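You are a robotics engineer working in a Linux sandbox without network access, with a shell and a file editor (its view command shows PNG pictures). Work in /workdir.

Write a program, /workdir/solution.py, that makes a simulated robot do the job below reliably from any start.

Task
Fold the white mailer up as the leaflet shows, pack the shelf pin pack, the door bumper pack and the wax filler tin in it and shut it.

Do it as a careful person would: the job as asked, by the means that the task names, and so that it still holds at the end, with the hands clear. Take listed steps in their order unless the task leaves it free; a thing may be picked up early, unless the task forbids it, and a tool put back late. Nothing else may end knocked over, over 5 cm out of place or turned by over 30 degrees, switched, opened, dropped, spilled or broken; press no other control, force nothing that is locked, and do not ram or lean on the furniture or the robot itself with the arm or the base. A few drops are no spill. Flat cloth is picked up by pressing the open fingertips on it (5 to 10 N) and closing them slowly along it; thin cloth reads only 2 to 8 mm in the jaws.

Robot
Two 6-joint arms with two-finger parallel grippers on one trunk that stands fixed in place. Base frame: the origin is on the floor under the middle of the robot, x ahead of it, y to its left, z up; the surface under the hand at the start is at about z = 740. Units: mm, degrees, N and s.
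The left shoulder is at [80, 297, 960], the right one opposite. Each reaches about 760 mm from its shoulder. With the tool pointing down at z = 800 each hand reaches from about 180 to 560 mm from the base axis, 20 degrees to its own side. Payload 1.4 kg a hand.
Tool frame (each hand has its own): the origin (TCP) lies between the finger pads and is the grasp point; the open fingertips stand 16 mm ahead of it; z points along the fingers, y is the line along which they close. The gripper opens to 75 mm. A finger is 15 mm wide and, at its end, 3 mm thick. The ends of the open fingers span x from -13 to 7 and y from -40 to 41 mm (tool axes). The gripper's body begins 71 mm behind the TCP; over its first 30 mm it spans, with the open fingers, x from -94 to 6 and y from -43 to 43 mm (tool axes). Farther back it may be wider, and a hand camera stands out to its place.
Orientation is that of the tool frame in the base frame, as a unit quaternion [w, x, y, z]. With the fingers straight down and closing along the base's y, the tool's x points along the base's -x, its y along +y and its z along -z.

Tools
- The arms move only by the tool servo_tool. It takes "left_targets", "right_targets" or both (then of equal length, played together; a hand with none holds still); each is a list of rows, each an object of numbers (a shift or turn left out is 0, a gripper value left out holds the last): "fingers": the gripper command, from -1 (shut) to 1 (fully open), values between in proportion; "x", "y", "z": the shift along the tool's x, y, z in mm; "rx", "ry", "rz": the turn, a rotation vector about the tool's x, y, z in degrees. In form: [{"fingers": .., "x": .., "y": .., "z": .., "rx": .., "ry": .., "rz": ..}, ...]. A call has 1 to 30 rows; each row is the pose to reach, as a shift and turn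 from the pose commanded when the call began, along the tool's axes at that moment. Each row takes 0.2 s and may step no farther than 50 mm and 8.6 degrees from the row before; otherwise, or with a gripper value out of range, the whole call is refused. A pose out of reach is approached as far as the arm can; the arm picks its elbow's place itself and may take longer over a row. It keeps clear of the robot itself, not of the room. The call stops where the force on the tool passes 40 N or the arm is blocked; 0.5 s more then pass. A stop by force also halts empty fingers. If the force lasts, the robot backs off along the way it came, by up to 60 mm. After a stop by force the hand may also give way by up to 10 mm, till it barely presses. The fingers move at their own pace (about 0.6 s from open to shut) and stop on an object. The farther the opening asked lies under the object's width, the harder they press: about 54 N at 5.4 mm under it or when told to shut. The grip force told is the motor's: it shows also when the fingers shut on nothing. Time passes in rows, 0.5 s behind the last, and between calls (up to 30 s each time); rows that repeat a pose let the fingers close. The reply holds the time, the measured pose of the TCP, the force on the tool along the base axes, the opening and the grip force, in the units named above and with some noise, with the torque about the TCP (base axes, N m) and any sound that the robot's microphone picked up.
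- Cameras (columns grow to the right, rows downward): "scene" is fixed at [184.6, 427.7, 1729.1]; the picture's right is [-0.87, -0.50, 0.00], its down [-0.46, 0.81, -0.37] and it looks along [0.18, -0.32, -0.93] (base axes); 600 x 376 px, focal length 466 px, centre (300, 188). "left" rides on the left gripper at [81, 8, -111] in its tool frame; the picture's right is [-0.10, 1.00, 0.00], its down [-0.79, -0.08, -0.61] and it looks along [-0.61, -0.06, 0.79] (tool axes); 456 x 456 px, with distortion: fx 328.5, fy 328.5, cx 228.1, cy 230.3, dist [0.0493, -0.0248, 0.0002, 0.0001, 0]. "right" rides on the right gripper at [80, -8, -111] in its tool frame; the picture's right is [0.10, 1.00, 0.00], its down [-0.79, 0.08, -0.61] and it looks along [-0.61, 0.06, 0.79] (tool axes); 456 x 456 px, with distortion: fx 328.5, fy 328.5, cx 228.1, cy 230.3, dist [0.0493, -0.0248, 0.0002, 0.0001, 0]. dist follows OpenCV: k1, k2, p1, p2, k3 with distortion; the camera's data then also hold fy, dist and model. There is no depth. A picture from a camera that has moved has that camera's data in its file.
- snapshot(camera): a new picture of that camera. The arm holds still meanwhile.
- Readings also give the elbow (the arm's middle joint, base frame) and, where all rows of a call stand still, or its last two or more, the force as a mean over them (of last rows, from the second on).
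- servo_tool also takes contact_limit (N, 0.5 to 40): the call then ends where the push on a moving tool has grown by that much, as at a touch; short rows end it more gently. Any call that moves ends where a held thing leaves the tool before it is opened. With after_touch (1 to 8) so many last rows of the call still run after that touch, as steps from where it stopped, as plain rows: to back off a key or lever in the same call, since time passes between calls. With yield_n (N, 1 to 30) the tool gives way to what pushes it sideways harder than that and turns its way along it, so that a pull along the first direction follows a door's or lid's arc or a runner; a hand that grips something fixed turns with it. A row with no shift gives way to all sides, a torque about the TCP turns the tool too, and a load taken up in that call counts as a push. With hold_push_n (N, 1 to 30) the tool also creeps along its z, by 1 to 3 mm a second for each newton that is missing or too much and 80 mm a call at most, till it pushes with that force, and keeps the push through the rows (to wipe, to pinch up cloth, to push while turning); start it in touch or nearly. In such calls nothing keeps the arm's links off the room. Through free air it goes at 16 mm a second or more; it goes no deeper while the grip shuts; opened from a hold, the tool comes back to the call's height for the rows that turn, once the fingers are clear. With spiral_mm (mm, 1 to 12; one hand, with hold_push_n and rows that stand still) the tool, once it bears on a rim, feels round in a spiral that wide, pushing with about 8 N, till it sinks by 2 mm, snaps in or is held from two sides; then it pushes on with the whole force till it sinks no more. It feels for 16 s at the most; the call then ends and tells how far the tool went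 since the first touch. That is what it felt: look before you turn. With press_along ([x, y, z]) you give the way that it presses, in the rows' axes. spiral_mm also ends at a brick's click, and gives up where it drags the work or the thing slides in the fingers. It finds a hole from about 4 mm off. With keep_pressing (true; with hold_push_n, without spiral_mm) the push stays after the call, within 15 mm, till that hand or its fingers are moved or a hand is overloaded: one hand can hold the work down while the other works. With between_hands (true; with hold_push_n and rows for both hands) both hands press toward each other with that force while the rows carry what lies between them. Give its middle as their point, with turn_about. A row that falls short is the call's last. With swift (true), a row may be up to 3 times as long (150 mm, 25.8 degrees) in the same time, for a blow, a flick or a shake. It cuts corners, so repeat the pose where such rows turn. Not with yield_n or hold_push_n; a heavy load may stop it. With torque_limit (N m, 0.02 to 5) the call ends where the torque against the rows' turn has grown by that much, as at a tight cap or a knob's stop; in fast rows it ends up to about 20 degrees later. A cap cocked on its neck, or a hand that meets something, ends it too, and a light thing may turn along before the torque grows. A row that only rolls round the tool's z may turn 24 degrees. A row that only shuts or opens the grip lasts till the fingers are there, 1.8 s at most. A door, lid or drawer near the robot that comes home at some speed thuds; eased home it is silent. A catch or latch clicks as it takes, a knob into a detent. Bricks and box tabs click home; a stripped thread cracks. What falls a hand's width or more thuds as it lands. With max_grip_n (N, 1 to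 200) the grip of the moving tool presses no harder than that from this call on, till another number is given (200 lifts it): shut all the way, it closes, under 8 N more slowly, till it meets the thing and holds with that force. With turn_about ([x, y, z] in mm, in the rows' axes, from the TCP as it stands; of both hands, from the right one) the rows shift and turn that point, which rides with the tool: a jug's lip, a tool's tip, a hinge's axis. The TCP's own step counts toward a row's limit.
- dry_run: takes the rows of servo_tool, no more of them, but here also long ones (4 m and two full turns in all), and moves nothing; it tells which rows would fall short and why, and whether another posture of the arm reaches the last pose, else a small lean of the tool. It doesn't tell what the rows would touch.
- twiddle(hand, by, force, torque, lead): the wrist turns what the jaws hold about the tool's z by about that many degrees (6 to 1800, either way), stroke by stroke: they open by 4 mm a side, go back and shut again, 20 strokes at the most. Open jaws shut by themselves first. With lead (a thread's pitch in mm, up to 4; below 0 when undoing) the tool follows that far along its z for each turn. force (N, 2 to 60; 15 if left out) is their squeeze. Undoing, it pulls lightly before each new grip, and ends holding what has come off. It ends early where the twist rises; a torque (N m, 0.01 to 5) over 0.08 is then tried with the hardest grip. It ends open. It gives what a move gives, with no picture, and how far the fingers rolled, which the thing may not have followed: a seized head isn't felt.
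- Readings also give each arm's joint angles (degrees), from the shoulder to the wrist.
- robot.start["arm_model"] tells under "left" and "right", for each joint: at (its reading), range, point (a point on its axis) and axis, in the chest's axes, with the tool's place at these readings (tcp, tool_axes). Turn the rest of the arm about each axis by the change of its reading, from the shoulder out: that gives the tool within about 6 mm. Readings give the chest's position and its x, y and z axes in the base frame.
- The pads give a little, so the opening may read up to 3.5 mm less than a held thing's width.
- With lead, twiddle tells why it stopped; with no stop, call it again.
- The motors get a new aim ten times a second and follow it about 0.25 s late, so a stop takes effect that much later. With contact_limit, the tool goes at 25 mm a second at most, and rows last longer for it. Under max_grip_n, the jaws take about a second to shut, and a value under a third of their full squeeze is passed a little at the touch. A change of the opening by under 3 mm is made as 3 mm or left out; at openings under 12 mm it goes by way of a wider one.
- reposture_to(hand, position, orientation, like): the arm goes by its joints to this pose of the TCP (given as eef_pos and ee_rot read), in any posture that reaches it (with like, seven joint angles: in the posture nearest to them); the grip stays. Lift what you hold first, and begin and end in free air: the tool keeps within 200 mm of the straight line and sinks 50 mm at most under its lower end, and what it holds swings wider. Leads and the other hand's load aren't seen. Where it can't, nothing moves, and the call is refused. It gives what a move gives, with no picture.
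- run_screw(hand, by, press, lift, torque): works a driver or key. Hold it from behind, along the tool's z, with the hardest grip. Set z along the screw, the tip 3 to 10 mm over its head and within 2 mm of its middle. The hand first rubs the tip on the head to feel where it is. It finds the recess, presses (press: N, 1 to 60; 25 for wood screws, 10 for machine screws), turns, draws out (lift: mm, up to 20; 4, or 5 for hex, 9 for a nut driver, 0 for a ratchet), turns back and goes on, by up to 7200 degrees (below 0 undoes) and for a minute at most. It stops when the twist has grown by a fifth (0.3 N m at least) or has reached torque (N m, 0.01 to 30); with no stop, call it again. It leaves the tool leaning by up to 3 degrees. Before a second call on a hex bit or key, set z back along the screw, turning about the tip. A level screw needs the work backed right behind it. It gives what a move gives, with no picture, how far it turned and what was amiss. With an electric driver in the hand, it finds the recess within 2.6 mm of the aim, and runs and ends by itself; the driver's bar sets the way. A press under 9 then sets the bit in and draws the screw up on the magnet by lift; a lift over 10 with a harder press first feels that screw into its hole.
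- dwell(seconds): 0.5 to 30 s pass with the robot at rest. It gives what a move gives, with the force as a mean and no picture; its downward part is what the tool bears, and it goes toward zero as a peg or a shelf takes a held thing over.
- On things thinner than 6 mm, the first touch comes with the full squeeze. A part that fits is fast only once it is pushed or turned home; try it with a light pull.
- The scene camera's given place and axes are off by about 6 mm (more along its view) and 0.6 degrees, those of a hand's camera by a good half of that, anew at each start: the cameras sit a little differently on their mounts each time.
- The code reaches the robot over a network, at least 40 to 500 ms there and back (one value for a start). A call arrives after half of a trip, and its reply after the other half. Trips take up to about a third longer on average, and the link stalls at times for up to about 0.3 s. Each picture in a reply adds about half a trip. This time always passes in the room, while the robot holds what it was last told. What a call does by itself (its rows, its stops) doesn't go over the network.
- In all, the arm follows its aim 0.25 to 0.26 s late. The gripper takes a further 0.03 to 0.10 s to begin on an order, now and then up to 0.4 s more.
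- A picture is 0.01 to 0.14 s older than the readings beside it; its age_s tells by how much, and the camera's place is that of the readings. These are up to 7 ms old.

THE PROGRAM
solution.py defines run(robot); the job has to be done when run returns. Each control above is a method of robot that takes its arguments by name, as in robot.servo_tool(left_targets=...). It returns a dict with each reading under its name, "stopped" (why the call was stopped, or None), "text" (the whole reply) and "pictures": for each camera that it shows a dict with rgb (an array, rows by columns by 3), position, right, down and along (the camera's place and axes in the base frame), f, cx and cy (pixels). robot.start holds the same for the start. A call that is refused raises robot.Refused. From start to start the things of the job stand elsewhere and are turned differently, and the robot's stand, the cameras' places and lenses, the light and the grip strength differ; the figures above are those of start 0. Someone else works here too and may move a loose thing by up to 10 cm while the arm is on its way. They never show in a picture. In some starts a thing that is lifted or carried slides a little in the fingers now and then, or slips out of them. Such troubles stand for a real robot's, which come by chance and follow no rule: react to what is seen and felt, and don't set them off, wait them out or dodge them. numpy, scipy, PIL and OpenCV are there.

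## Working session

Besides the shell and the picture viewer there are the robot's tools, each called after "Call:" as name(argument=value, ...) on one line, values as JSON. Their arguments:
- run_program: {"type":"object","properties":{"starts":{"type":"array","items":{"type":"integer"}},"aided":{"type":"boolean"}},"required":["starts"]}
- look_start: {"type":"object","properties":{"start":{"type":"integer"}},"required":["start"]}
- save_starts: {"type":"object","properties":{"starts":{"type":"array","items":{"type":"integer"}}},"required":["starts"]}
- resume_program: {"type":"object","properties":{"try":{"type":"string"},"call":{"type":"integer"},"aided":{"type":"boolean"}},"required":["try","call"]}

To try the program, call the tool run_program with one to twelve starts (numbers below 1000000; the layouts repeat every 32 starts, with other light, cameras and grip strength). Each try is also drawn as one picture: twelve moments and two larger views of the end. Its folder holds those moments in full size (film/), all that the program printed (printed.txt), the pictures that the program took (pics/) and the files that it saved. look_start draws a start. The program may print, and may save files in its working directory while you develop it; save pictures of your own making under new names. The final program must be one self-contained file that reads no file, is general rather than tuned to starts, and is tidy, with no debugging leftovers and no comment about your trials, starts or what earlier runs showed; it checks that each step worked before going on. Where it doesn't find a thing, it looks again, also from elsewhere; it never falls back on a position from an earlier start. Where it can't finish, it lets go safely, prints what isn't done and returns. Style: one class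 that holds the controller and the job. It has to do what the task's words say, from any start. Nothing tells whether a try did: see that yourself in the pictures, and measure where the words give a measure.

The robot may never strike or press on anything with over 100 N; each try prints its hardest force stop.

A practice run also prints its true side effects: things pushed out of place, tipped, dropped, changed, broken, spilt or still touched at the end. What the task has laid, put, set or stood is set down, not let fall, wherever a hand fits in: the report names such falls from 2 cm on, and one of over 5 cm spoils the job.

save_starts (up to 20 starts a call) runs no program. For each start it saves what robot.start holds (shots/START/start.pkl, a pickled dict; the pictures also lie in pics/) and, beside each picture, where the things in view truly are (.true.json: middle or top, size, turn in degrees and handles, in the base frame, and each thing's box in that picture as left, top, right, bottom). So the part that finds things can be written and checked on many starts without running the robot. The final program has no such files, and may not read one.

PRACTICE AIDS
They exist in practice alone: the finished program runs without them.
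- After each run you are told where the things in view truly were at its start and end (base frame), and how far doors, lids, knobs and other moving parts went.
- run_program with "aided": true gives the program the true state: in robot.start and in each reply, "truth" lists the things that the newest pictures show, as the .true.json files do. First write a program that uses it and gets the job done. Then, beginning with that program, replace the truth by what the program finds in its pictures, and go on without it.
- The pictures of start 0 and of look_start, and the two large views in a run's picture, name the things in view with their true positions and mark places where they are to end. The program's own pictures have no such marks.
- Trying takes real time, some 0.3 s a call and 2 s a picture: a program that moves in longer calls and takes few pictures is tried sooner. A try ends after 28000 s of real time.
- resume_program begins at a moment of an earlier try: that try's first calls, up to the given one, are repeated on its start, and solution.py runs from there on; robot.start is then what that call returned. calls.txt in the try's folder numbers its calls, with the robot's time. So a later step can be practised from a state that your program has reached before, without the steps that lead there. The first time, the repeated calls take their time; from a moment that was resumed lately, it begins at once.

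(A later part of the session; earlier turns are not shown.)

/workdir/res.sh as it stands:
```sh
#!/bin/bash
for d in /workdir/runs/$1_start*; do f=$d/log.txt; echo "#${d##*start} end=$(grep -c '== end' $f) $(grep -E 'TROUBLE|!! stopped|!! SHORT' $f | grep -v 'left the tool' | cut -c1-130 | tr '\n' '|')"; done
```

Call:
run_program(starts=[265,269,281,282,277,264,263,258,253,254,255,256], aided=true)

```text
start 265: the program ran to its end; ended at 1169 s after 632 calls; force stops 2, the hardest at 40 N; side effects: none; picture: runs/106_start265/film.png
truly, at the start (base frame, mm): white mailer middle [476.0, 113.0, 741.0], turned -71.0 degrees; shelf pin pack middle [548.0, -201.0, 749.0], turned -153.0 degrees; white mailer inside top [480.0, 115.0, 743.0], turned -71.0 degrees; door bumper pack middle [669.0, -42.0, 748.0], turned -179.0 degrees; wax filler tin middle [645.0, -194.0, 749.0], turned -119.0 degrees; spin cap middle [420.0, -561.0, 755.0], turned 0.0 degrees; spin cap middle [420.0, -495.0, 755.0], turned 0.0 degrees; blue square tile middle [435.0, -400.0, 745.0], turned -90.0 degrees; white mailer front wall middle [387.0, 83.0, 741.0], turned to 0.0 degrees (shut 90.0, open 0.0); white mailer left front ear middle [350.0, 194.0, 741.0], turned to -0.0 degrees (shut 90.0, open 0.0); yellow square tile middle [513.0, -400.0, 745.0], turned -90.0 degrees; white mailer right front ear middle [426.0, -28.0, 741.0], turned to -0.0 degrees (shut 90.0, open 0.0); white mailer left outer wall middle [435.0, 233.0, 741.0], turned to 0.0 degrees (shut 90.0, open 0.0); teal oblong tile middle [445.0, -785.0, 745.0], turned 0.0 degrees; setting board middle [605.0, -595.0, 766.0], turned -90.0 degrees; white mailer left wall top middle [423.0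, 267.0, 741.0], turned to 0.0 degrees (shut 90.0, open 0.0)
truly, at the end (base frame, mm): spin cap middle [420.0, -495.0, 755.0], turned 0.0 degrees; spin cap middle [420.0, -561.0, 755.0], turned 0.0 degrees; blue square tile middle [435.0, -400.0, 745.0], turned -90.0 degrees; yellow square tile middle [513.0, -400.0, 745.0], turned -90.0 degrees; teal oblong tile middle [445.0, -785.0, 745.0], turned 0.0 degrees
truly, parts that move: white mailer front wall turns from 90 (shut) to 0 (open) degrees: 0 at the start, 0 to 151.9 on the way, 89.4 at the end; white mailer left front ear turns from 90 (shut) to 0 (open) degrees: -0 at the start, -41.6 to 154.1 on the way, 89.6 at the end; white mailer right front ear turns from 90 (shut) to 0 (open) degrees: -0 at the start, -41.6 to 153.1 on the way, 89.6 at the end; white mailer left outer wall turns from 90 (shut) to 0 (open) degrees: 0 at the start, -2.1 to 90.5 on the way, 89.6 at the end; white mailer left wall top turns from 90 (shut) to 0 (open) degrees: 0 at the start, -0.2 to 83.9 on the way, 80.8 at the end; white mailer left inner wall turns from 90 (shut) to 0 (open) degrees: 0 at the start, 0 to 139.1 on the way, 98.5 at the end; white mailer left back ear turns from 90 (shut) to 0 (open) degrees: 0 at the start, -0.1 to 153.6 on the way, 89.5 at the end; white mailer back wall turns from 90 (shut) to 0 (open) degrees: -0 at the start, -0.2 to 91.2 on the way, 90.7 at the end

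start 269: the program ran to its end; ended at 1488 s after 832 calls; force stops 0; side effects: wj mailer right roll is still touched; picture: runs/106_start269/film.png
truly, at the start (base frame, mm): white mailer middle [445.0, 102.0, 741.0], turned -90.0 degrees; shelf pin pack middle [454.0, -191.0, 749.0], turned 59.0 degrees; white mailer inside top [449.0, 102.0, 743.0], turned -90.0 degrees; door bumper pack middle [672.0, -137.0, 748.0], turned 171.0 degrees; wax filler tin middle [756.0, -98.0, 749.0], turned 145.0 degrees; white mailer front wall middle [352.0, 102.0, 741.0], turned to 0.0 degrees (shut 90.0, open 0.0); white mailer left front ear middle [352.0, 219.0, 741.0], turned to -0.0 degrees (shut 90.0, open 0.0); white mailer right front ear middle [353.0, -16.0, 741.0], turned to -0.0 degrees (shut 90.0, open 0.0); white mailer right inner wall middle [446.0, -95.0, 741.0], turned to 0.0 degrees (shut 90.0, open 0.0); white mailer left outer wall middle [445.0, 228.0, 741.0], turned to 0.0 degrees (shut 90.0, open 0.0); white mailer right wall top middle [446.0, -60.0, 741.0], turned to 0.0 degrees (shut 90.0, open 0.0); white mailer right outer wall middle [446.0, -24.0, 741.0], turned to 0.0 degrees (shut 90.0, open 0.0); white mailer left wall top middle [445.0, 264.0, 741.0], turned to 0.0 degrees (shut 90.0, open 0.0); white mailer back wall middle [539.0, 102.0, 741.0], turned to -0.0 degrees (shut 90.0, open 0.0); white mailer left inner wall middle [444.0, 299.0, 741.0], turned to 0.0 degrees (shut 90.0, open 0.0); white mailer left back ear middle [537.0, 220.0, 741.0], turned to 0.0 degrees (shut 90.0, open 0.0)
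truly, at the end (base frame, mm): white mailer middle [485.0, 46.0, 741.0], turned -116.0 degrees; shelf pin pack middle [514.0, 82.0, 752.0], turned 60.0 degrees; white mailer inside top [488.0, 44.0, 743.0], turned -116.0 degrees; door bumper pack middle [447.0, 19.0, 751.0], turned 154.0 degrees; wax filler tin middle [490.0, -7.0, 752.0], turned 100.0 degrees; white mailer tuck flap middle [475.0, 50.0, 921.0], turned to 62.7 degrees (shut 90.0, open 0.0); white mailer right wall top middle [445.0, -35.0, 807.0], turned to 77.6 degrees (shut 90.0, open 0.0); white mailer right inner wall middle [447.0, -32.0, 776.0], turned to 101.7 degrees (shut 90.0, open 0.0); white mailer right outer wall middle [444.0, -38.0, 774.0], turned to 90.0 degrees (shut 90.0, open 0.0); white mailer right lid wing middle [463.0, -35.0, 855.0], turned to 89.3 degrees (shut 90.0, open 0.0); white mailer front wall middle [430.0, 73.0, 774.0], turned to 90.6 degrees (shut 90.0, open 0.0); white mailer lid middle [520.0, 28.0, 863.0], turned to 20.3 degrees (shut 90.0, open 0.0); white mailer left lid wing middle [536.0, 112.0, 855.0], turned to 88.8 degrees (shut 90.0, open 0.0); white mailer back wall middle [540.0, 19.0, 774.0], turned to 90.7 degrees (shut 90.0, open 0.0); white mailer left front ear middle [494.0, 141.0, 772.0], turned to 89.6 degrees (shut 90.0, open 0.0); white mailer left wall top middle [525.0, 127.0, 807.0], turned to 79.7 degrees (shut 90.0, open 0.0)
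truly, parts that move: white mailer front wall turns from 90 (shut) to 0 (open) degrees: 0 at the start, 0 to 149.5 on the way, 90.6 at the end; white mailer left front ear turns from 90 (shut) to 0 (open) degrees: -0 at the start, -32 to 153.5 on the way, 89.6 at the end; white mailer right front ear turns from 90 (shut) to 0 (open) degrees: -0 at the start, -32 to 153.5 on the way, 89.6 at the end; white mailer right inner wall turns from 90 (shut) to 0 (open) degrees: 0 at the start, 0 to 136.5 on the way, 101.7 at the end; white mailer left outer wall turns from 90 (shut) to 0 (open) degrees: 0 at the start, -2.1 to 90.5 on the way, 89.7 at the end; white mailer right wall top turns from 90 (shut) to 0 (open) degrees: 0 at the start, -0.3 to 80.7 on the way, 77.6 at the end; white mailer right outer wall turns from 90 (shut) to 0 (open) degrees: 0 at the start, -3.5 to 90.5 on the way, 90 at the end; white mailer left wall top turns from 90 (shut) to 0 (open) degrees: 0 at the start, -0.3 to 84.5 on the way, 79.7 at the end

start 281: the program ran to its end; ended at 1425 s after 767 calls; force stops 0; side effects: wj filler was dropped, not set down; wax filler tin was let fall 6 cm into its place; picture: runs/106_start281/film.png
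truly, at the start (base frame, mm): white mailer middle [471.0, 123.0, 741.0], turned -71.0 degrees; shelf pin pack middle [579.0, -210.0, 749.0], turned -154.0 degrees; white mailer inside top [475.0, 125.0, 743.0], turned -71.0 degrees; door bumper pack middle [691.0, -38.0, 748.0], turned 128.0 degrees; wax filler tin middle [398.0, -149.0, 749.0], turned -76.0 degrees; white mailer left front ear middle [346.0, 205.0, 741.0], turned to -0.0 degrees (shut 90.0, open 0.0); white mailer front wall middle [383.0, 93.0, 741.0], turned to 0.0 degrees (shut 90.0, open 0.0); white mailer left outer wall middle [431.0, 243.0, 741.0], turned to 0.0 degrees (shut 90.0, open 0.0); white mailer left wall top middle [419.0, 277.0, 741.0], turned to 0.0 degrees (shut 90.0, open 0.0); white mailer left inner wall middle [408.0, 310.0, 741.0], turned to 0.0 degrees (shut 90.0, open 0.0); white mailer left back ear middle [521.0, 264.0, 741.0], turned to 0.0 degrees (shut 90.0, open 0.0); white mailer right front ear middle [421.0, -18.0, 741.0], turned to -0.0 degrees (shut 90.0, open 0.0); white mailer back wall middle [561.0, 154.0, 741.0], turned to -0.0 degrees (shut 90.0, open 0.0); white mailer right outer wall middle [512.0, 4.0, 741.0], turned to 0.0 degrees (shut 90.0, open 0.0); white mailer right wall top middle [523.0, -30.0, 741.0], turned to 0.0 degrees (shut 90.0, open 0.0); white mailer right back ear middle [597.0, 42.0, 741.0], turned to 0.0 degrees (shut 90.0, open 0.0)
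truly, at the end (base frame, mm): spin cap middle [420.0, -495.0, 755.0], turned 0.0 degrees; spin cap middle [420.0, -561.0, 755.0], turned 0.0 degrees; blue square tile middle [435.0, -400.0, 745.0], turned -90.0 degrees; yellow square tile middle [513.0, -400.0, 745.0], turned -90.0 degrees; teal oblong tile middle [445.0, -785.0, 745.0], turned 0.0 degrees
truly, parts that move: white mailer left front ear turns from 90 (shut) to 0 (open) degrees: -0 at the start, -39.1 to 153.7 on the way, 89.6 at the end; white mailer front wall turns from 90 (shut) to 0 (open) degrees: 0 at the start, 0 to 151.1 on the way, 89.4 at the end; white mailer left outer wall turns from 90 (shut) to 0 (open) degrees: 0 at the start, -2.2 to 90.5 on the way, 89.7 at the end; white mailer left wall top turns from 90 (shut) to 0 (open) degrees: 0 at the start, -0.2 to 81.5 on the way, 78 at the end; white mailer left inner wall turns from 90 (shut) to 0 (open) degrees: 0 at the start, 0 to 137.8 on the way, 101.2 at the end; white mailer left back ear turns from 90 (shut) to 0 (open) degrees: 0 at the start, 0 to 153.5 on the way, 89.6 at the end; white mailer right front ear turns from 90 (shut) to 0 (open) degrees: -0 at the start, -39.1 to 153.1 on the way, 89.6 at the end; white mailer back wall turns from 90 (shut) to 0 (open) degrees: -0 at the start, -0.4 to 91.6 on the way, 90.7 at the end

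start 282: the program ran to its end; ended at 1398 s after 657 calls; force stops 0; side effects: none; picture: runs/106_start282/film.png
truly, at the start (base frame, mm): white mailer middle [433.0, 180.0, 741.0], turned -92.0 degrees; shelf pin pack middle [597.0, -18.0, 749.0], turned -126.0 degrees; white mailer inside top [437.0, 180.0, 743.0], turned -92.0 degrees; door bumper pack middle [563.0, -112.0, 748.0], turned 72.0 degrees; wax filler tin middle [439.0, -119.0, 749.0], turned -65.0 degrees; white mailer front wall middle [340.0, 183.0, 741.0], turned to 0.0 degrees (shut 90.0, open 0.0); white mailer left front ear middle [344.0, 300.0, 741.0], turned to -0.0 degrees (shut 90.0, open 0.0); white mailer right front ear middle [337.0, 66.0, 741.0], turned to -0.0 degrees (shut 90.0, open 0.0); white mailer right inner wall middle [427.0, -17.0, 741.0], turned to 0.0 degrees (shut 90.0, open 0.0); white mailer left outer wall middle [437.0, 306.0, 741.0], turned to 0.0 degrees (shut 90.0, open 0.0); white mailer right outer wall middle [429.0, 54.0, 741.0], turned to 0.0 degrees (shut 90.0, open 0.0); white mailer right wall top middle [428.0, 18.0, 741.0], turned to 0.0 degrees (shut 90.0, open 0.0); white mailer left wall top middle [438.0, 342.0, 741.0], turned to 0.0 degrees (shut 90.0, open 0.0); white mailer back wall middle [527.0, 177.0, 741.0], turned to -0.0 degrees (shut 90.0, open 0.0); white mailer left inner wall middle [439.0, 377.0, 741.0], turned to 0.0 degrees (shut 90.0, open 0.0); white mailer left back ear middle [530.0, 295.0, 741.0], turned to 0.0 degrees (shut 90.0, open 0.0)
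truly, at the end (base frame, mm): spin cap middle [420.0, -461.0, 755.0], turned 0.0 degrees; spin cap middle [420.0, -395.0, 755.0], turned 0.0 degrees; blue square tile middle [435.0, -300.0, 745.0], turned -90.0 degrees; yellow square tile middle [513.0, -300.0, 745.0], turned -90.0 degrees; white oblong tile middle [445.0, -763.0, 745.0], turned 0.0 degrees
truly, parts that move: white mailer front wall turns from 90 (shut) to 0 (open) degrees: 0 at the start, 0 to 149.1 on the way, 89.2 at the end; white mailer left front ear turns from 90 (shut) to 0 (open) degrees: -0 at the start, -30.7 to 153.8 on the way, 89.5 at the end; white mailer right front ear turns from 90 (shut) to 0 (open) degrees: -0 at the start, -30.7 to 153 on the way, 89.5 at the end; white mailer right inner wall turns from 90 (shut) to 0 (open) degrees: 0 at the start, 0 to 136.9 on the way, 96.5 at the end; white mailer left outer wall turns from 90 (shut) to 0 (open) degrees: 0 at the start, -2.1 to 90.5 on the way, 89.6 at the end; white mailer right outer wall turns from 90 (shut) to 0 (open) degrees: 0 at the start, -3.6 to 90.5 on the way, 89.6 at the end; white mailer right wall top turns from 90 (shut) to 0 (open) degrees: 0 at the start, -0.3 to 85.3 on the way, 82.8 at the end; white mailer left wall top turns from 90 (shut) to 0 (open) degrees: 0 at the start, -0.4 to 86 on the way, 83.2 at the end

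start 277: the program ran to its end; ended at 1197 s after 637 calls; force stops 0; side effects: none; picture: runs/106_start277/film.png
truly, at the start (base frame, mm): white mailer middle [446.0, 241.0, 741.0], turned -79.0 degrees; shelf pin pack middle [372.0, -35.0, 749.0], turned -64.0 degrees; white mailer inside top [450.0, 241.0, 743.0], turned -79.0 degrees; door bumper pack middle [633.0, 1.0, 748.0], turned 4.0 degrees; wax filler tin middle [584.0, -85.0, 749.0], turned -7.0 degrees; spin cap middle [370.0, -411.0, 755.0], turned 0.0 degrees; white mailer front wall middle [354.0, 222.0, 741.0], turned to 0.0 degrees (shut 90.0, open 0.0); spin cap middle [370.0, -345.0, 755.0], turned 0.0 degrees; white mailer left front ear middle [331.0, 337.0, 741.0], turned to -0.0 degrees (shut 90.0, open 0.0); white mailer left outer wall middle [421.0, 364.0, 741.0], turned to 0.0 degrees (shut 90.0, open 0.0); white mailer right front ear middle [378.0, 107.0, 741.0], turned to -0.0 degrees (shut 90.0, open 0.0); white mailer left wall top middle [413.0, 399.0, 741.0], turned to 0.0 degrees (shut 90.0, open 0.0); white mailer back wall middle [538.0, 259.0, 741.0], turned to -0.0 degrees (shut 90.0, open 0.0); white mailer right outer wall middle [471.0, 117.0, 741.0], turned to 0.0 degrees (shut 90.0, open 0.0); teal oblong tile middle [395.0, -635.0, 745.0], turned 0.0 degrees; white mailer left back ear middle [513.0, 374.0, 741.0], turned to 0.0 degrees (shut 90.0, open 0.0)
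truly, at the end (base frame, mm): spin cap middle [370.0, -411.0, 755.0], turned 0.0 degrees; spin cap middle [370.0, -345.0, 755.0], turned 0.0 degrees; teal oblong tile middle [395.0, -635.0, 745.0], turned 0.0 degrees; blue square tile middle [385.0, -250.0, 745.0], turned -90.0 degrees; white oblong tile middle [395.0, -713.0, 745.0], turned 0.0 degrees; yellow square tile middle [463.0, -250.0, 745.0], turned -90.0 degrees; setting board middle [555.0, -445.0, 766.0], turned -90.0 degrees
truly, parts that move: white mailer front wall turns from 90 (shut) to 0 (open) degrees: 0 at the start, 0 to 150.4 on the way, 89.3 at the end; white mailer left front ear turns from 90 (shut) to 0 (open) degrees: -0 at the start, -36.1 to 153.5 on the way, 89.5 at the end; white mailer left outer wall turns from 90 (shut) to 0 (open) degrees: 0 at the start, -0.1 to 90.5 on the way, 89.6 at the end; white mailer right front ear turns from 90 (shut) to 0 (open) degrees: -0 at the start, -36.1 to 152.9 on the way, 89.5 at the end; white mailer left wall top turns from 90 (shut) to 0 (open) degrees: 0 at the start, -0.2 to 84.9 on the way, 81.4 at the end; white mailer back wall turns from 90 (shut) to 0 (open) degrees: -0 at the start, -0.4 to 91.2 on the way, 91.1 at the end; white mailer right outer wall turns from 90 (shut) to 0 (open) degrees: 0 at the start, -2.9 to 90.4 on the way, 89.6 at the end; white mailer left back ear turns from 90 (shut) to 0 (open) degrees: 0 at the start, 0 to 153.7 on the way, 89.6 at the end

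start 264: the program ran to its end; ended at 1202 s after 591 calls; force stops 0; side effects: none; picture: runs/106_start264/film.png
truly, at the start (base frame, mm): white mailer middle [546.0, 96.0, 741.0], turned 24.0 degrees; shelf pin pack middle [578.0, -115.0, 749.0], turned 97.0 degrees; white mailer inside top [544.0, 100.0, 743.0], turned 24.0 degrees; door bumper pack middle [357.0, -129.0, 748.0], turned -51.0 degrees; wax filler tin middle [366.0, -211.0, 749.0], turned -95.0 degrees; white mailer left inner wall middle [365.0, 17.0, 741.0], turned to 0.0 degrees (shut 90.0, open 0.0); white mailer left wall top middle [398.0, 31.0, 741.0], turned to 0.0 degrees (shut 90.0, open 0.0); white mailer left back ear middle [401.0, 134.0, 741.0], turned to 0.0 degrees (shut 90.0, open 0.0); white mailer left outer wall middle [431.0, 46.0, 741.0], turned to 0.0 degrees (shut 90.0, open 0.0); white mailer left lid wing middle [374.0, 225.0, 741.0], turned to 0.0 degrees (shut 90.0, open 0.0); white mailer left front ear middle [475.0, -36.0, 741.0], turned to -0.0 degrees (shut 90.0, open 0.0); black liner middle [500.0, -285.0, 747.0], turned 0.0 degrees; white mailer back wall middle [508.0, 182.0, 741.0], turned to -0.0 degrees (shut 90.0, open 0.0); blue square tile middle [385.0, -400.0, 745.0], turned -90.0 degrees; white mailer lid middle [471.0, 267.0, 741.0], turned to -0.0 degrees (shut 90.0, open 0.0); black liner middle [500.0, -330.0, 747.0], turned 0.0 degrees
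truly, at the end (base frame, mm): spin cap middle [370.0, -495.0, 755.0], turned 0.0 degrees; spin cap middle [370.0, -561.0, 755.0], turned 0.0 degrees; blue square tile middle [385.0, -400.0, 745.0], turned -90.0 degrees; yellow square tile middle [463.0, -400.0, 745.0], turned -90.0 degrees; black liner middle [500.0, -330.0, 747.0], turned 0.0 degrees; teal oblong tile middle [395.0, -785.0, 745.0], turned 0.0 degrees; yellow square tile middle [541.0, -400.0, 745.0], turned -90.0 degrees; black liner middle [500.0, -285.0, 747.0], turned 0.0 degrees; setting board middle [555.0, -595.0, 766.0], turned -90.0 degrees
truly, parts that move: white mailer left inner wall turns from 90 (shut) to 0 (open) degrees: 0 at the start, 0 to 139.4 on the way, 98.7 at the end; white mailer left wall top turns from 90 (shut) to 0 (open) degrees: 0 at the start, -0.4 to 83.6 on the way, 80.5 at the end; white mailer left back ear turns from 90 (shut) to 0 (open) degrees: 0 at the start, 0 to 153.5 on the way, 89.5 at the end; white mailer left outer wall turns from 90 (shut) to 0 (open) degrees: 0 at the start, -0.1 to 90.4 on the way, 89.6 at the end; white mailer left lid wing turns from 90 (shut) to 0 (open) degrees: 0 at the start, -0.9 to 150 on the way, 89.1 at the end; white mailer left front ear turns from 90 (shut) to 0 (open) degrees: -0 at the start, -41.8 to 153.8 on the way, 89.6 at the end; white mailer back wall turns from 90 (shut) to 0 (open) degrees: -0 at the start, -0.4 to 91.2 on the way, 90.9 at the end; white mailer lid turns from 90 (shut) to 0 (open) degrees: -0 at the start, -4.2 to 91.3 on the way, 91.3 at the end

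start 263: the program ran to its end; ended at 1068 s after 597 calls; force stops 0; side effects: none; picture: runs/106_start263/film.png
truly, at the start (base frame, mm): white mailer middle [521.0, 139.0, 741.0], turned 40.0 degrees; shelf pin pack middle [424.0, -130.0, 749.0], turned 85.0 degrees; white mailer inside top [518.0, 142.0, 743.0], turned 40.0 degrees; door bumper pack middle [589.0, -86.0, 748.0], turned -136.0 degrees; wax filler tin middle [267.0, -66.0, 749.0], turned 30.0 degrees; white mailer left lid wing middle [319.0, 215.0, 741.0], turned to 0.0 degrees (shut 90.0, open 0.0); white mailer left back ear middle [371.0, 135.0, 741.0], turned to 0.0 degrees (shut 90.0, open 0.0); black liner middle [450.0, -185.0, 747.0], turned 0.0 degrees; white mailer left inner wall middle [369.0, 13.0, 741.0], turned to 0.0 degrees (shut 90.0, open 0.0); black liner middle [450.0, -230.0, 747.0], turned 0.0 degrees; blue square tile middle [335.0, -300.0, 745.0], turned -90.0 degrees; white mailer lid middle [402.0, 282.0, 741.0], turned to -0.0 degrees (shut 90.0, open 0.0); white mailer left wall top middle [396.0, 36.0, 741.0], turned to 0.0 degrees (shut 90.0, open 0.0); yellow square tile middle [413.0, -300.0, 745.0], turned -90.0 degrees; white mailer back wall middle [461.0, 211.0, 741.0], turned to -0.0 degrees (shut 90.0, open 0.0); white mailer left outer wall middle [423.0, 58.0, 741.0], turned to 0.0 degrees (shut 90.0, open 0.0)
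truly, at the end (base frame, mm): spin cap middle [320.0, -461.0, 755.0], turned 0.0 degrees; spin cap middle [320.0, -395.0, 755.0], turned 0.0 degrees; blue square tile middle [335.0, -300.0, 745.0], turned -90.0 degrees; teal oblong tile middle [345.0, -685.0, 745.0], turned 0.0 degrees; yellow square tile middle [413.0, -300.0, 745.0], turned -90.0 degrees; white oblong tile middle [345.0, -763.0, 745.0], turned 0.0 degrees; setting board middle [505.0, -495.0, 766.0], turned -90.0 degrees; white oblong tile middle [473.0, -685.0, 745.0], turned 0.0 degrees; yellow square tile middle [491.0, -300.0, 745.0], turned -90.0 degrees; black liner middle [450.0, -230.0, 747.0], turned 0.0 degrees
truly, parts that move: white mailer left lid wing turns from 90 (shut) to 0 (open) degrees: 0 at the start, 0 to 151.1 on the way, 89.6 at the end; white mailer left back ear turns from 90 (shut) to 0 (open) degrees: 0 at the start, 0 to 153.5 on the way, 89.6 at the end; white mailer left inner wall turns from 90 (shut) to 0 (open) degrees: 0 at the start, 0 to 137.1 on the way, 100.2 at the end; white mailer lid turns from 90 (shut) to 0 (open) degrees: -0 at the start, -7.5 to 91.1 on the way, 91 at the end; white mailer left wall top turns from 90 (shut) to 0 (open) degrees: 0 at the start, -0.2 to 82.5 on the way, 79.1 at the end; white mailer back wall turns from 90 (shut) to 0 (open) degrees: -0 at the start, -0.4 to 91.2 on the way, 91.2 at the end; white mailer left outer wall turns from 90 (shut) to 0 (open) degrees: 0 at the start, -0.2 to 90.5 on the way, 89.7 at the end; white mailer tuck flap turns from 90 (shut) to 0 (open) degrees: -0 at the start, -14.6 to 126.3 on the way, 88.6 at the end

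start 258: the program ran to its end; ended at 1185 s after 608 calls; force stops 0; side effects: none; picture: runs/106_start258/film.png
truly, at the start (base frame, mm): white mailer middle [385.0, 131.0, 741.0], turned -88.0 degrees; shelf pin pack middle [647.0, -148.0, 749.0], turned -142.0 degrees; white mailer inside top [389.0, 132.0, 743.0], turned -88.0 degrees; door bumper pack middle [521.0, -132.0, 748.0], turned -54.0 degrees; wax filler tin middle [406.0, -170.0, 749.0], turned -44.0 degrees; white mailer front wall middle [291.0, 127.0, 741.0], turned to 0.0 degrees (shut 90.0, open 0.0); white mailer right front ear middle [297.0, 10.0, 741.0], turned to -0.0 degrees (shut 90.0, open 0.0); white mailer left front ear middle [287.0, 245.0, 741.0], turned to -0.0 degrees (shut 90.0, open 0.0); white mailer right outer wall middle [390.0, 5.0, 741.0], turned to 0.0 degrees (shut 90.0, open 0.0); white mailer right inner wall middle [393.0, -66.0, 741.0], turned to 0.0 degrees (shut 90.0, open 0.0); white mailer left outer wall middle [379.0, 257.0, 741.0], turned to 0.0 degrees (shut 90.0, open 0.0); white mailer right wall top middle [391.0, -30.0, 741.0], turned to 0.0 degrees (shut 90.0, open 0.0); white mailer back wall middle [479.0, 135.0, 741.0], turned to -0.0 degrees (shut 90.0, open 0.0); white mailer left wall top middle [378.0, 293.0, 741.0], turned to 0.0 degrees (shut 90.0, open 0.0); black liner middle [450.0, -235.0, 747.0], turned 0.0 degrees; white mailer right back ear middle [482.0, 18.0, 741.0], turned to 0.0 degrees (shut 90.0, open 0.0)
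truly, at the end (base frame, mm): spin cap middle [320.0, -511.0, 755.0], turned 0.0 degrees; spin cap middle [320.0, -445.0, 755.0], turned 0.0 degrees; blue square tile middle [335.0, -350.0, 745.0], turned -90.0 degrees; yellow square tile middle [413.0, -350.0, 745.0], turned -90.0 degrees; teal oblong tile middle [345.0, -735.0, 745.0], turned 0.0 degrees; setting board middle [505.0, -545.0, 766.0], turned -90.0 degrees; yellow square tile middle [491.0, -350.0, 745.0], turned -90.0 degrees; black liner middle [450.0, -280.0, 747.0], turned 0.0 degrees; white oblong tile middle [345.0, -813.0, 745.0], turned 0.0 degrees; black liner middle [450.0, -235.0, 747.0], turned 0.0 degrees; white oblong tile middle [473.0, -735.0, 745.0], turned 0.0 degrees
truly, parts that move: white mailer front wall turns from 90 (shut) to 0 (open) degrees: 0 at the start, 0 to 150.8 on the way, 89.3 at the end; white mailer right front ear turns from 90 (shut) to 0 (open) degrees: -0 at the start, -37.7 to 153.6 on the way, 89.5 at the end; white mailer left front ear turns from 90 (shut) to 0 (open) degrees: -0 at the start, -37.7 to 153.6 on the way, 89.6 at the end; white mailer right outer wall turns from 90 (shut) to 0 (open) degrees: 0 at the start, -2.5 to 90.5 on the way, 89.6 at the end; white mailer right inner wall turns from 90 (shut) to 0 (open) degrees: 0 at the start, 0 to 138.8 on the way, 93.7 at the end; white mailer left outer wall turns from 90 (shut) to 0 (open) degrees: 0 at the start, -0.1 to 90.5 on the way, 89.7 at the end; white mailer right wall top turns from 90 (shut) to 0 (open) degrees: 0 at the start, -0.2 to 88.8 on the way, 85.7 at the end; white mailer back wall turns from 90 (shut) to 0 (open) degrees: -0 at the start, -0.4 to 91.2 on the way, 91.1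 at the end

start 253: the program ran to its end; ended at 1299 s after 684 calls; force stops 1, the hardest at 40 N; side effects: none; picture: runs/106_start253/film.png
truly, at the start (base frame, mm): white mailer middle [462.0, 302.0, 741.0], turned -123.0 degrees; shelf pin pack middle [681.0, -37.0, 749.0], turned -171.0 degrees; white mailer inside top [465.0, 300.0, 743.0], turned -123.0 degrees; door bumper pack middle [489.0, 47.0, 748.0], turned 53.0 degrees; wax filler tin middle [456.0, -56.0, 749.0], turned 19.0 degrees; spin cap middle [370.0, -411.0, 755.0], turned 0.0 degrees; white mailer right front ear middle [320.0, 253.0, 741.0], turned to -0.0 degrees (shut 90.0, open 0.0); spin cap middle [370.0, -345.0, 755.0], turned 0.0 degrees; white mailer right outer wall middle [393.0, 196.0, 741.0], turned to 0.0 degrees (shut 90.0, open 0.0); white mailer front wall middle [383.0, 353.0, 741.0], turned to 0.0 degrees (shut 90.0, open 0.0); white mailer right wall top middle [374.0, 166.0, 741.0], turned to 0.0 degrees (shut 90.0, open 0.0); white mailer right inner wall middle [355.0, 136.0, 741.0], turned to 0.0 degrees (shut 90.0, open 0.0); blue square tile middle [385.0, -250.0, 745.0], turned -90.0 degrees; white mailer right back ear middle [476.0, 153.0, 741.0], turned to 0.0 degrees (shut 90.0, open 0.0); white mailer back wall middle [541.0, 251.0, 741.0], turned to -0.0 degrees (shut 90.0, open 0.0); white mailer left front ear middle [448.0, 451.0, 741.0], turned to -0.0 degrees (shut 90.0, open 0.0)
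truly, at the end (base frame, mm): spin cap middle [370.0, -411.0, 755.0], turned 0.0 degrees; spin cap middle [370.0, -345.0, 755.0], turned 0.0 degrees; teal oblong tile middle [395.0, -635.0, 745.0], turned 0.0 degrees; white oblong tile middle [395.0, -713.0, 745.0], turned 0.0 degrees; blue square tile middle [385.0, -250.0, 745.0], turned -90.0 degrees; white oblong tile middle [523.0, -635.0, 745.0], turned 0.0 degrees; setting board middle [555.0, -445.0, 766.0], turned -90.0 degrees; yellow square tile middle [463.0, -250.0, 745.0], turned -90.0 degrees
truly, parts that move: white mailer right front ear turns from 90 (shut) to 0 (open) degrees: -0 at the start, -33.6 to 153.6 on the way, 89.5 at the end; white mailer right outer wall turns from 90 (shut) to 0 (open) degrees: 0 at the start, -6.7 to 90.4 on the way, 89.6 at the end; white mailer front wall turns from 90 (shut) to 0 (open) degrees: 0 at the start, 0 to 149.8 on the way, 89.3 at the end; white mailer right wall top turns from 90 (shut) to 0 (open) degrees: 0 at the start, -0.3 to 84.1 on the way, 81.4 at the end; white mailer right inner wall turns from 90 (shut) to 0 (open) degrees: 0 at the start, -0.2 to 139.3 on the way, 97.9 at the end; white mailer right back ear turns from 90 (shut) to 0 (open) degrees: 0 at the start, 0 to 153.8 on the way, 89.6 at the end; white mailer back wall turns from 90 (shut) to 0 (open) degrees: -0 at the start, -0.3 to 91.2 on the way, 91 at the end; white mailer left front ear turns from 90 (shut) to 0 (open) degrees: -0 at the start, -33.6 to 154.2 on the way, 89.6 at the end

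start 254: the program ran to its end; ended at 1070 s after 601 calls; force stops 0; side effects: none; picture: runs/106_start254/film.png
truly, at the start (base frame, mm): white mailer middle [321.0, 85.0, 741.0], turned -103.0 degrees; shelf pin pack middle [410.0, -210.0, 749.0], turned 120.0 degrees; white mailer inside top [325.0, 84.0, 743.0], turned -103.0 degrees; door bumper pack middle [581.0, -145.0, 748.0], turned 97.0 degrees; wax filler tin middle [260.0, -222.0, 749.0], turned 83.0 degrees; black liner middle [400.0, -285.0, 747.0], turned 0.0 degrees; black liner middle [400.0, -330.0, 747.0], turned 0.0 degrees; white mailer front wall middle [230.0, 105.0, 741.0], turned to 0.0 degrees (shut 90.0, open 0.0); white mailer left outer wall middle [349.0, 207.0, 741.0], turned to 0.0 degrees (shut 90.0, open 0.0); white mailer back wall middle [413.0, 64.0, 741.0], turned to -0.0 degrees (shut 90.0, open 0.0); white mailer left front ear middle [257.0, 220.0, 741.0], turned to -0.0 degrees (shut 90.0, open 0.0); white mailer left wall top middle [357.0, 242.0, 741.0], turned to 0.0 degrees (shut 90.0, open 0.0); white mailer left back ear middle [437.0, 178.0, 741.0], turned to 0.0 degrees (shut 90.0, open 0.0); yellow square tile middle [363.0, -400.0, 745.0], turned -90.0 degrees; blue square tile middle [285.0, -400.0, 745.0], turned -90.0 degrees; white mailer right outer wall middle [293.0, -38.0, 741.0], turned to 0.0 degrees (shut 90.0, open 0.0)
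truly, at the end (base frame, mm): spin cap middle [270.0, -495.0, 755.0], turned 0.0 degrees; spin cap middle [270.0, -561.0, 755.0], turned 0.0 degrees; blue square tile middle [285.0, -400.0, 745.0], turned -90.0 degrees; yellow square tile middle [363.0, -400.0, 745.0], turned -90.0 degrees; black liner middle [400.0, -330.0, 747.0], turned 0.0 degrees; yellow square tile middle [441.0, -400.0, 745.0], turned -90.0 degrees; setting board middle [455.0, -595.0, 766.0], turned -90.0 degrees; black liner middle [400.0, -285.0, 747.0], turned 0.0 degrees; teal oblong tile middle [295.0, -785.0, 745.0], turned 0.0 degrees; blue square tile middle [519.0, -400.0, 745.0], turned -90.0 degrees; white oblong tile middle [423.0, -785.0, 745.0], turned 0.0 degrees; white oblong tile middle [295.0, -863.0, 745.0], turned 0.0 degrees
truly, parts that move: white mailer front wall turns from 90 (shut) to 0 (open) degrees: 0 at the start, 0 to 149.9 on the way, 89.2 at the end; white mailer left outer wall turns from 90 (shut) to 0 (open) degrees: 0 at the start, -0.1 to 90.4 on the way, 89.6 at the end; white mailer back wall turns from 90 (shut) to 0 (open) degrees: -0 at the start, -0.4 to 91.2 on the way, 91.1 at the end; white mailer left front ear turns from 90 (shut) to 0 (open) degrees: -0 at the start, -33.9 to 153.4 on the way, 89.5 at the end; white mailer left wall top turns from 90 (shut) to 0 (open) degrees: 0 at the start, -0.3 to 85.4 on the way, 82.5 at the end; white mailer left back ear turns from 90 (shut) to 0 (open) degrees: 0 at the start, 0 to 153.6 on the way, 89.5 at the end; white mailer right outer wall turns from 90 (shut) to 0 (open) degrees: 0 at the start, -4 to 90.4 on the way, 89.7 at the end; white mailer left inner wall turns from 90 (shut) to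 0 (open) degrees: 0 at the start, 0 to 137.9 on the way, 96.8 at the end

start 255: the program ran to its end; ended at 1302 s after 726 calls; force stops 0; side effects: none; picture: runs/106_start255/film.png
truly, at the start (base frame, mm): white mailer middle [365.0, 203.0, 741.0], turned -77.0 degrees; shelf pin pack middle [431.0, -122.0, 749.0], turned 3.0 degrees; white mailer inside top [369.0, 204.0, 743.0], turned -77.0 degrees; door bumper pack middle [585.0, -14.0, 748.0], turned -33.0 degrees; wax filler tin middle [311.0, -108.0, 749.0], turned -83.0 degrees; white mailer front wall middle [274.0, 182.0, 741.0], turned to 0.0 degrees (shut 90.0, open 0.0); white mailer right outer wall middle [393.0, 80.0, 741.0], turned to 0.0 degrees (shut 90.0, open 0.0); white mailer back wall middle [457.0, 224.0, 741.0], turned to -0.0 degrees (shut 90.0, open 0.0); white mailer right front ear middle [301.0, 68.0, 741.0], turned to -0.0 degrees (shut 90.0, open 0.0); white mailer left outer wall middle [337.0, 326.0, 741.0], turned to 0.0 degrees (shut 90.0, open 0.0); white mailer right wall top middle [401.0, 45.0, 741.0], turned to 0.0 degrees (shut 90.0, open 0.0); black liner middle [450.0, -185.0, 747.0], turned 0.0 degrees; white mailer left front ear middle [249.0, 297.0, 741.0], turned to -0.0 degrees (shut 90.0, open 0.0); white mailer right back ear middle [482.0, 109.0, 741.0], turned to 0.0 degrees (shut 90.0, open 0.0); white mailer right inner wall middle [409.0, 11.0, 741.0], turned to 0.0 degrees (shut 90.0, open 0.0); white mailer left back ear middle [430.0, 338.0, 741.0], turned to 0.0 degrees (shut 90.0, open 0.0)
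truly, at the end (base frame, mm): white mailer middle [485.0, 41.0, 741.0], turned -135.0 degrees; shelf pin pack middle [521.0, 64.0, 752.0], turned -137.0 degrees; white mailer inside top [487.0, 38.0, 743.0], turned -135.0 degrees; door bumper pack middle [446.0, 36.0, 751.0], turned -44.0 degrees; spin cap middle [320.0, -461.0, 755.0], turned 0.0 degrees; spin cap middle [320.0, -395.0, 755.0], turned 0.0 degrees; blue square tile middle [335.0, -300.0, 745.0], turned -90.0 degrees; teal oblong tile middle [345.0, -685.0, 745.0], turned 0.0 degrees; yellow square tile middle [413.0, -300.0, 745.0], turned -90.0 degrees; white oblong tile middle [345.0, -763.0, 745.0], turned 0.0 degrees; setting board middle [505.0, -495.0, 766.0], turned -90.0 degrees; white oblong tile middle [473.0, -685.0, 745.0], turned 0.0 degrees; yellow square tile middle [491.0, -300.0, 745.0], turned -90.0 degrees; black liner middle [450.0, -230.0, 747.0], turned 0.0 degrees
truly, parts that move: white mailer front wall turns from 90 (shut) to 0 (open) degrees: 0 at the start, 0 to 150.3 on the way, 90.6 at the end; white mailer right outer wall turns from 90 (shut) to 0 (open) degrees: 0 at the start, -2.5 to 90.5 on the way, 89.6 at the end; white mailer back wall turns from 90 (shut) to 0 (open) degrees: -0 at the start, -0.4 to 91.2 on the way, 90.6 at the end; white mailer right front ear turns from 90 (shut) to 0 (open) degrees: -0 at the start, -35.8 to 153.9 on the way, 89.6 at the end; white mailer left outer wall turns from 90 (shut) to 0 (open) degrees: 0 at the start, -0.1 to 90.5 on the way, 89.7 at the end; white mailer right wall top turns from 90 (shut) to 0 (open) degrees: 0 at the start, -0.3 to 86.5 on the way, 83.4 at the end; white mailer left front ear turns from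 90 (shut) to 0 (open) degrees: -0 at the start, -35.8 to 152.9 on the way, 89.6 at the end; white mailer right back ear turns from 90 (shut) to 0 (open) degrees: 0 at the start, 0 to 154.6 on the way, 89.5 at the end

start 256: the program ran to its end; ended at 1115 s after 621 calls; force stops 0; side effects: none; picture: runs/106_start256/film.png
truly, at the start (base frame, mm): white mailer middle [386.0, 249.0, 741.0], turned -96.0 degrees; shelf pin pack middle [338.0, -136.0, 749.0], turned 88.0 degrees; white mailer inside top [390.0, 249.0, 743.0], turned -96.0 degrees; door bumper pack middle [306.0, 1.0, 748.0], turned -98.0 degrees; wax filler tin middle [428.0, -44.0, 749.0], turned 5.0 degrees; white mailer front wall middle [293.0, 259.0, 741.0], turned to 0.0 degrees (shut 90.0, open 0.0); white mailer right front ear middle [281.0, 142.0, 741.0], turned to -0.0 degrees (shut 90.0, open 0.0); white mailer right outer wall middle [373.0, 124.0, 741.0], turned to 0.0 degrees (shut 90.0, open 0.0); white mailer right wall top middle [369.0, 88.0, 741.0], turned to 0.0 degrees (shut 90.0, open 0.0); white mailer left front ear middle [306.0, 376.0, 741.0], turned to -0.0 degrees (shut 90.0, open 0.0); white mailer back wall middle [479.0, 240.0, 741.0], turned to -0.0 degrees (shut 90.0, open 0.0); white mailer right inner wall middle [365.0, 53.0, 741.0], turned to 0.0 degrees (shut 90.0, open 0.0); white mailer left outer wall middle [399.0, 375.0, 741.0], turned to 0.0 degrees (shut 90.0, open 0.0); white mailer right back ear middle [466.0, 123.0, 741.0], turned to 0.0 degrees (shut 90.0, open 0.0); white mailer left wall top middle [402.0, 410.0, 741.0], turned to 0.0 degrees (shut 90.0, open 0.0); white mailer left back ear middle [490.0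, 357.0, 741.0], turned to 0.0 degrees (shut 90.0, open 0.0)
truly, at the end (base frame, mm): spin cap middle [270.0, -461.0, 755.0], turned 0.0 degrees; spin cap middle [270.0, -395.0, 755.0], turned 0.0 degrees; blue square tile middle [285.0, -300.0, 745.0], turned -90.0 degrees; teal oblong tile middle [295.0, -685.0, 745.0], turned 0.0 degrees; yellow square tile middle [363.0, -300.0, 745.0], turned -90.0 degrees; setting board middle [455.0, -495.0, 766.0], turned -90.0 degrees; white oblong tile middle [295.0, -763.0, 745.0], turned 0.0 degrees; white oblong tile middle [423.0, -685.0, 745.0], turned 0.0 degrees; yellow square tile middle [441.0, -300.0, 745.0], turned -90.0 degrees; black liner middle [400.0, -230.0, 747.0], turned 0.0 degrees; black liner middle [400.0, -185.0, 747.0], turned 0.0 degrees; blue square tile middle [519.0, -300.0, 745.0], turned -90.0 degrees
truly, parts that move: white mailer front wall turns from 90 (shut) to 0 (open) degrees: 0 at the start, 0 to 150 on the way, 89.3 at the end; white mailer right front ear turns from 90 (shut) to 0 (open) degrees: -0 at the start, -34.3 to 153.2 on the way, 89.6 at the end; white mailer right outer wall turns from 90 (shut) to 0 (open) degrees: 0 at the start, -2.2 to 90.5 on the way, 89.7 at the end; white mailer right wall top turns from 90 (shut) to 0 (open) degrees: 0 at the start, -0.1 to 83.2 on the way, 80.5 at the end; white mailer left front ear turns from 90 (shut) to 0 (open) degrees: -0 at the start, -34.3 to 153.6 on the way, 89.6 at the end; white mailer back wall turns from 90 (shut) to 0 (open) degrees: -0 at the start, -0.4 to 91.2 on the way, 91.1 at the end; white mailer right inner wall turns from 90 (shut) to 0 (open) degrees: 0 at the start, 0 to 139.6 on the way, 98.8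 at the end; white mailer left outer wall turns from 90 (shut) to 0 (open) degrees: 0 at the start, -0.1 to 90.5 on the way, 89.7 at the end
```

```bash
cd /workdir; ./res.sh 106 | cut -c1-170 | head -70; for d in runs/106_*; do echo -n "${d#runs/106_start}: "; grep -A40 "== lid" $d/log.txt | grep -E "^\((18, 130|36, 123|62, 123|74, 110)|\] \((18, 130|36, 123|62, 123|74, 110)|hole" | grep -oE "lid:[0-9]+|tuck:[0-9]+|hole [0-9.]+|\([0-9]+, 1[0-9]+," | head -14| tr '\n' ' '; echo; done
```

```text
#253 end=1   [108] !! stopped in row 10 (right hand): the force on the tool passed its limit |
#254 end=1 
#255 end=0   [596] TROUBLE the lid does not stay shut @ shut_lid:1901 step_lid:1921|  [662] TROUBLE the mailer is not to be seen @ study:807 study:2086 look:788 approach:
#256 end=1 
#258 end=1 
#263 end=1 
#264 end=1   [62] !! stopped in row 9 (right hand): the arm was blocked (hand on something  |
#265 end=1   [68] !! stopped in row 6 (right hand): the force on the tool passed its limit  |  [82] !! stopped in row 9 (right hand): the force on the tool passed its lim
#269 end=0   [613] TROUBLE the lid does not stay shut @ shut_lid:1901 step_lid:1921|  [724] TROUBLE the lid does not stay shut @ shut_lid:1901 step_lid:1921|  [785] TROUB
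#277 end=1 
#281 end=1   [484] TROUBLE the mailer is not to be seen @ study:807 study:2086 look:788 approach:837 take_wall:1400 step_wings:1763|  [530] !! SHORT right row 1 (row 1: t
#282 end=1 
253: (18, 130, lid:13 tuck:120 (36, 123, lid:29 tuck:117 (62, 123, lid:56 tuck:120 (74, 110, lid:72 tuck:104 hole 1.8 
254: (18, 130, (36, 123, lid:30 tuck:114 (62, 123, lid:65 tuck:105 (74, 110, lid:77 tuck:100 hole 1.8 
255: (18, 130, tuck:112 (36, 123, lid:28 (62, 123, lid:60 tuck:102 (74, 110, lid:75 tuck:76 
256: (18, 130, tuck:116 (36, 123, lid:29 (62, 123, lid:58 tuck:113 (74, 110, lid:72 tuck:102 hole 1.9 
258: (18, 130, tuck:125 (36, 123, lid:23 tuck:128 (62, 123, lid:54 tuck:124 (74, 110, lid:74 tuck:108 hole 1.8 
263: (18, 130, lid:9 tuck:126 (36, 123, lid:26 (62, 123, lid:59 tuck:121 (74, 110, lid:74 tuck:108 hole 1.7 
264: (18, 130, tuck:126 (36, 123, lid:24 tuck:124 (62, 123, lid:51 (74, 110, lid:70 tuck:107 hole 1.8 
265: (18, 130, (36, 123, lid:26 (62, 123, lid:58 tuck:122 (74, 110, lid:75 tuck:106 hole 1.9 
269: (18, 130, (36, 123, lid:32 (62, 123, lid:61 tuck:101 (74, 110, lid:78 tuck:74 
277: (18, 130, (36, 123, lid:27 (62, 123, lid:60 tuck:110 (74, 110, lid:72 tuck:102 hole 1.4 
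281: (18, 130, tuck:125 (36, 123, lid:25 tuck:128 (62, 123, lid:52 tuck:125 (74, 110, lid:70 tuck:107 hole 1.3 
282: (18, 130, tuck:120 (36, 123, lid:26 tuck:122 (62, 123, lid:59 tuck:117 (74, 110, lid:75 tuck:101 hole 1.9 
```

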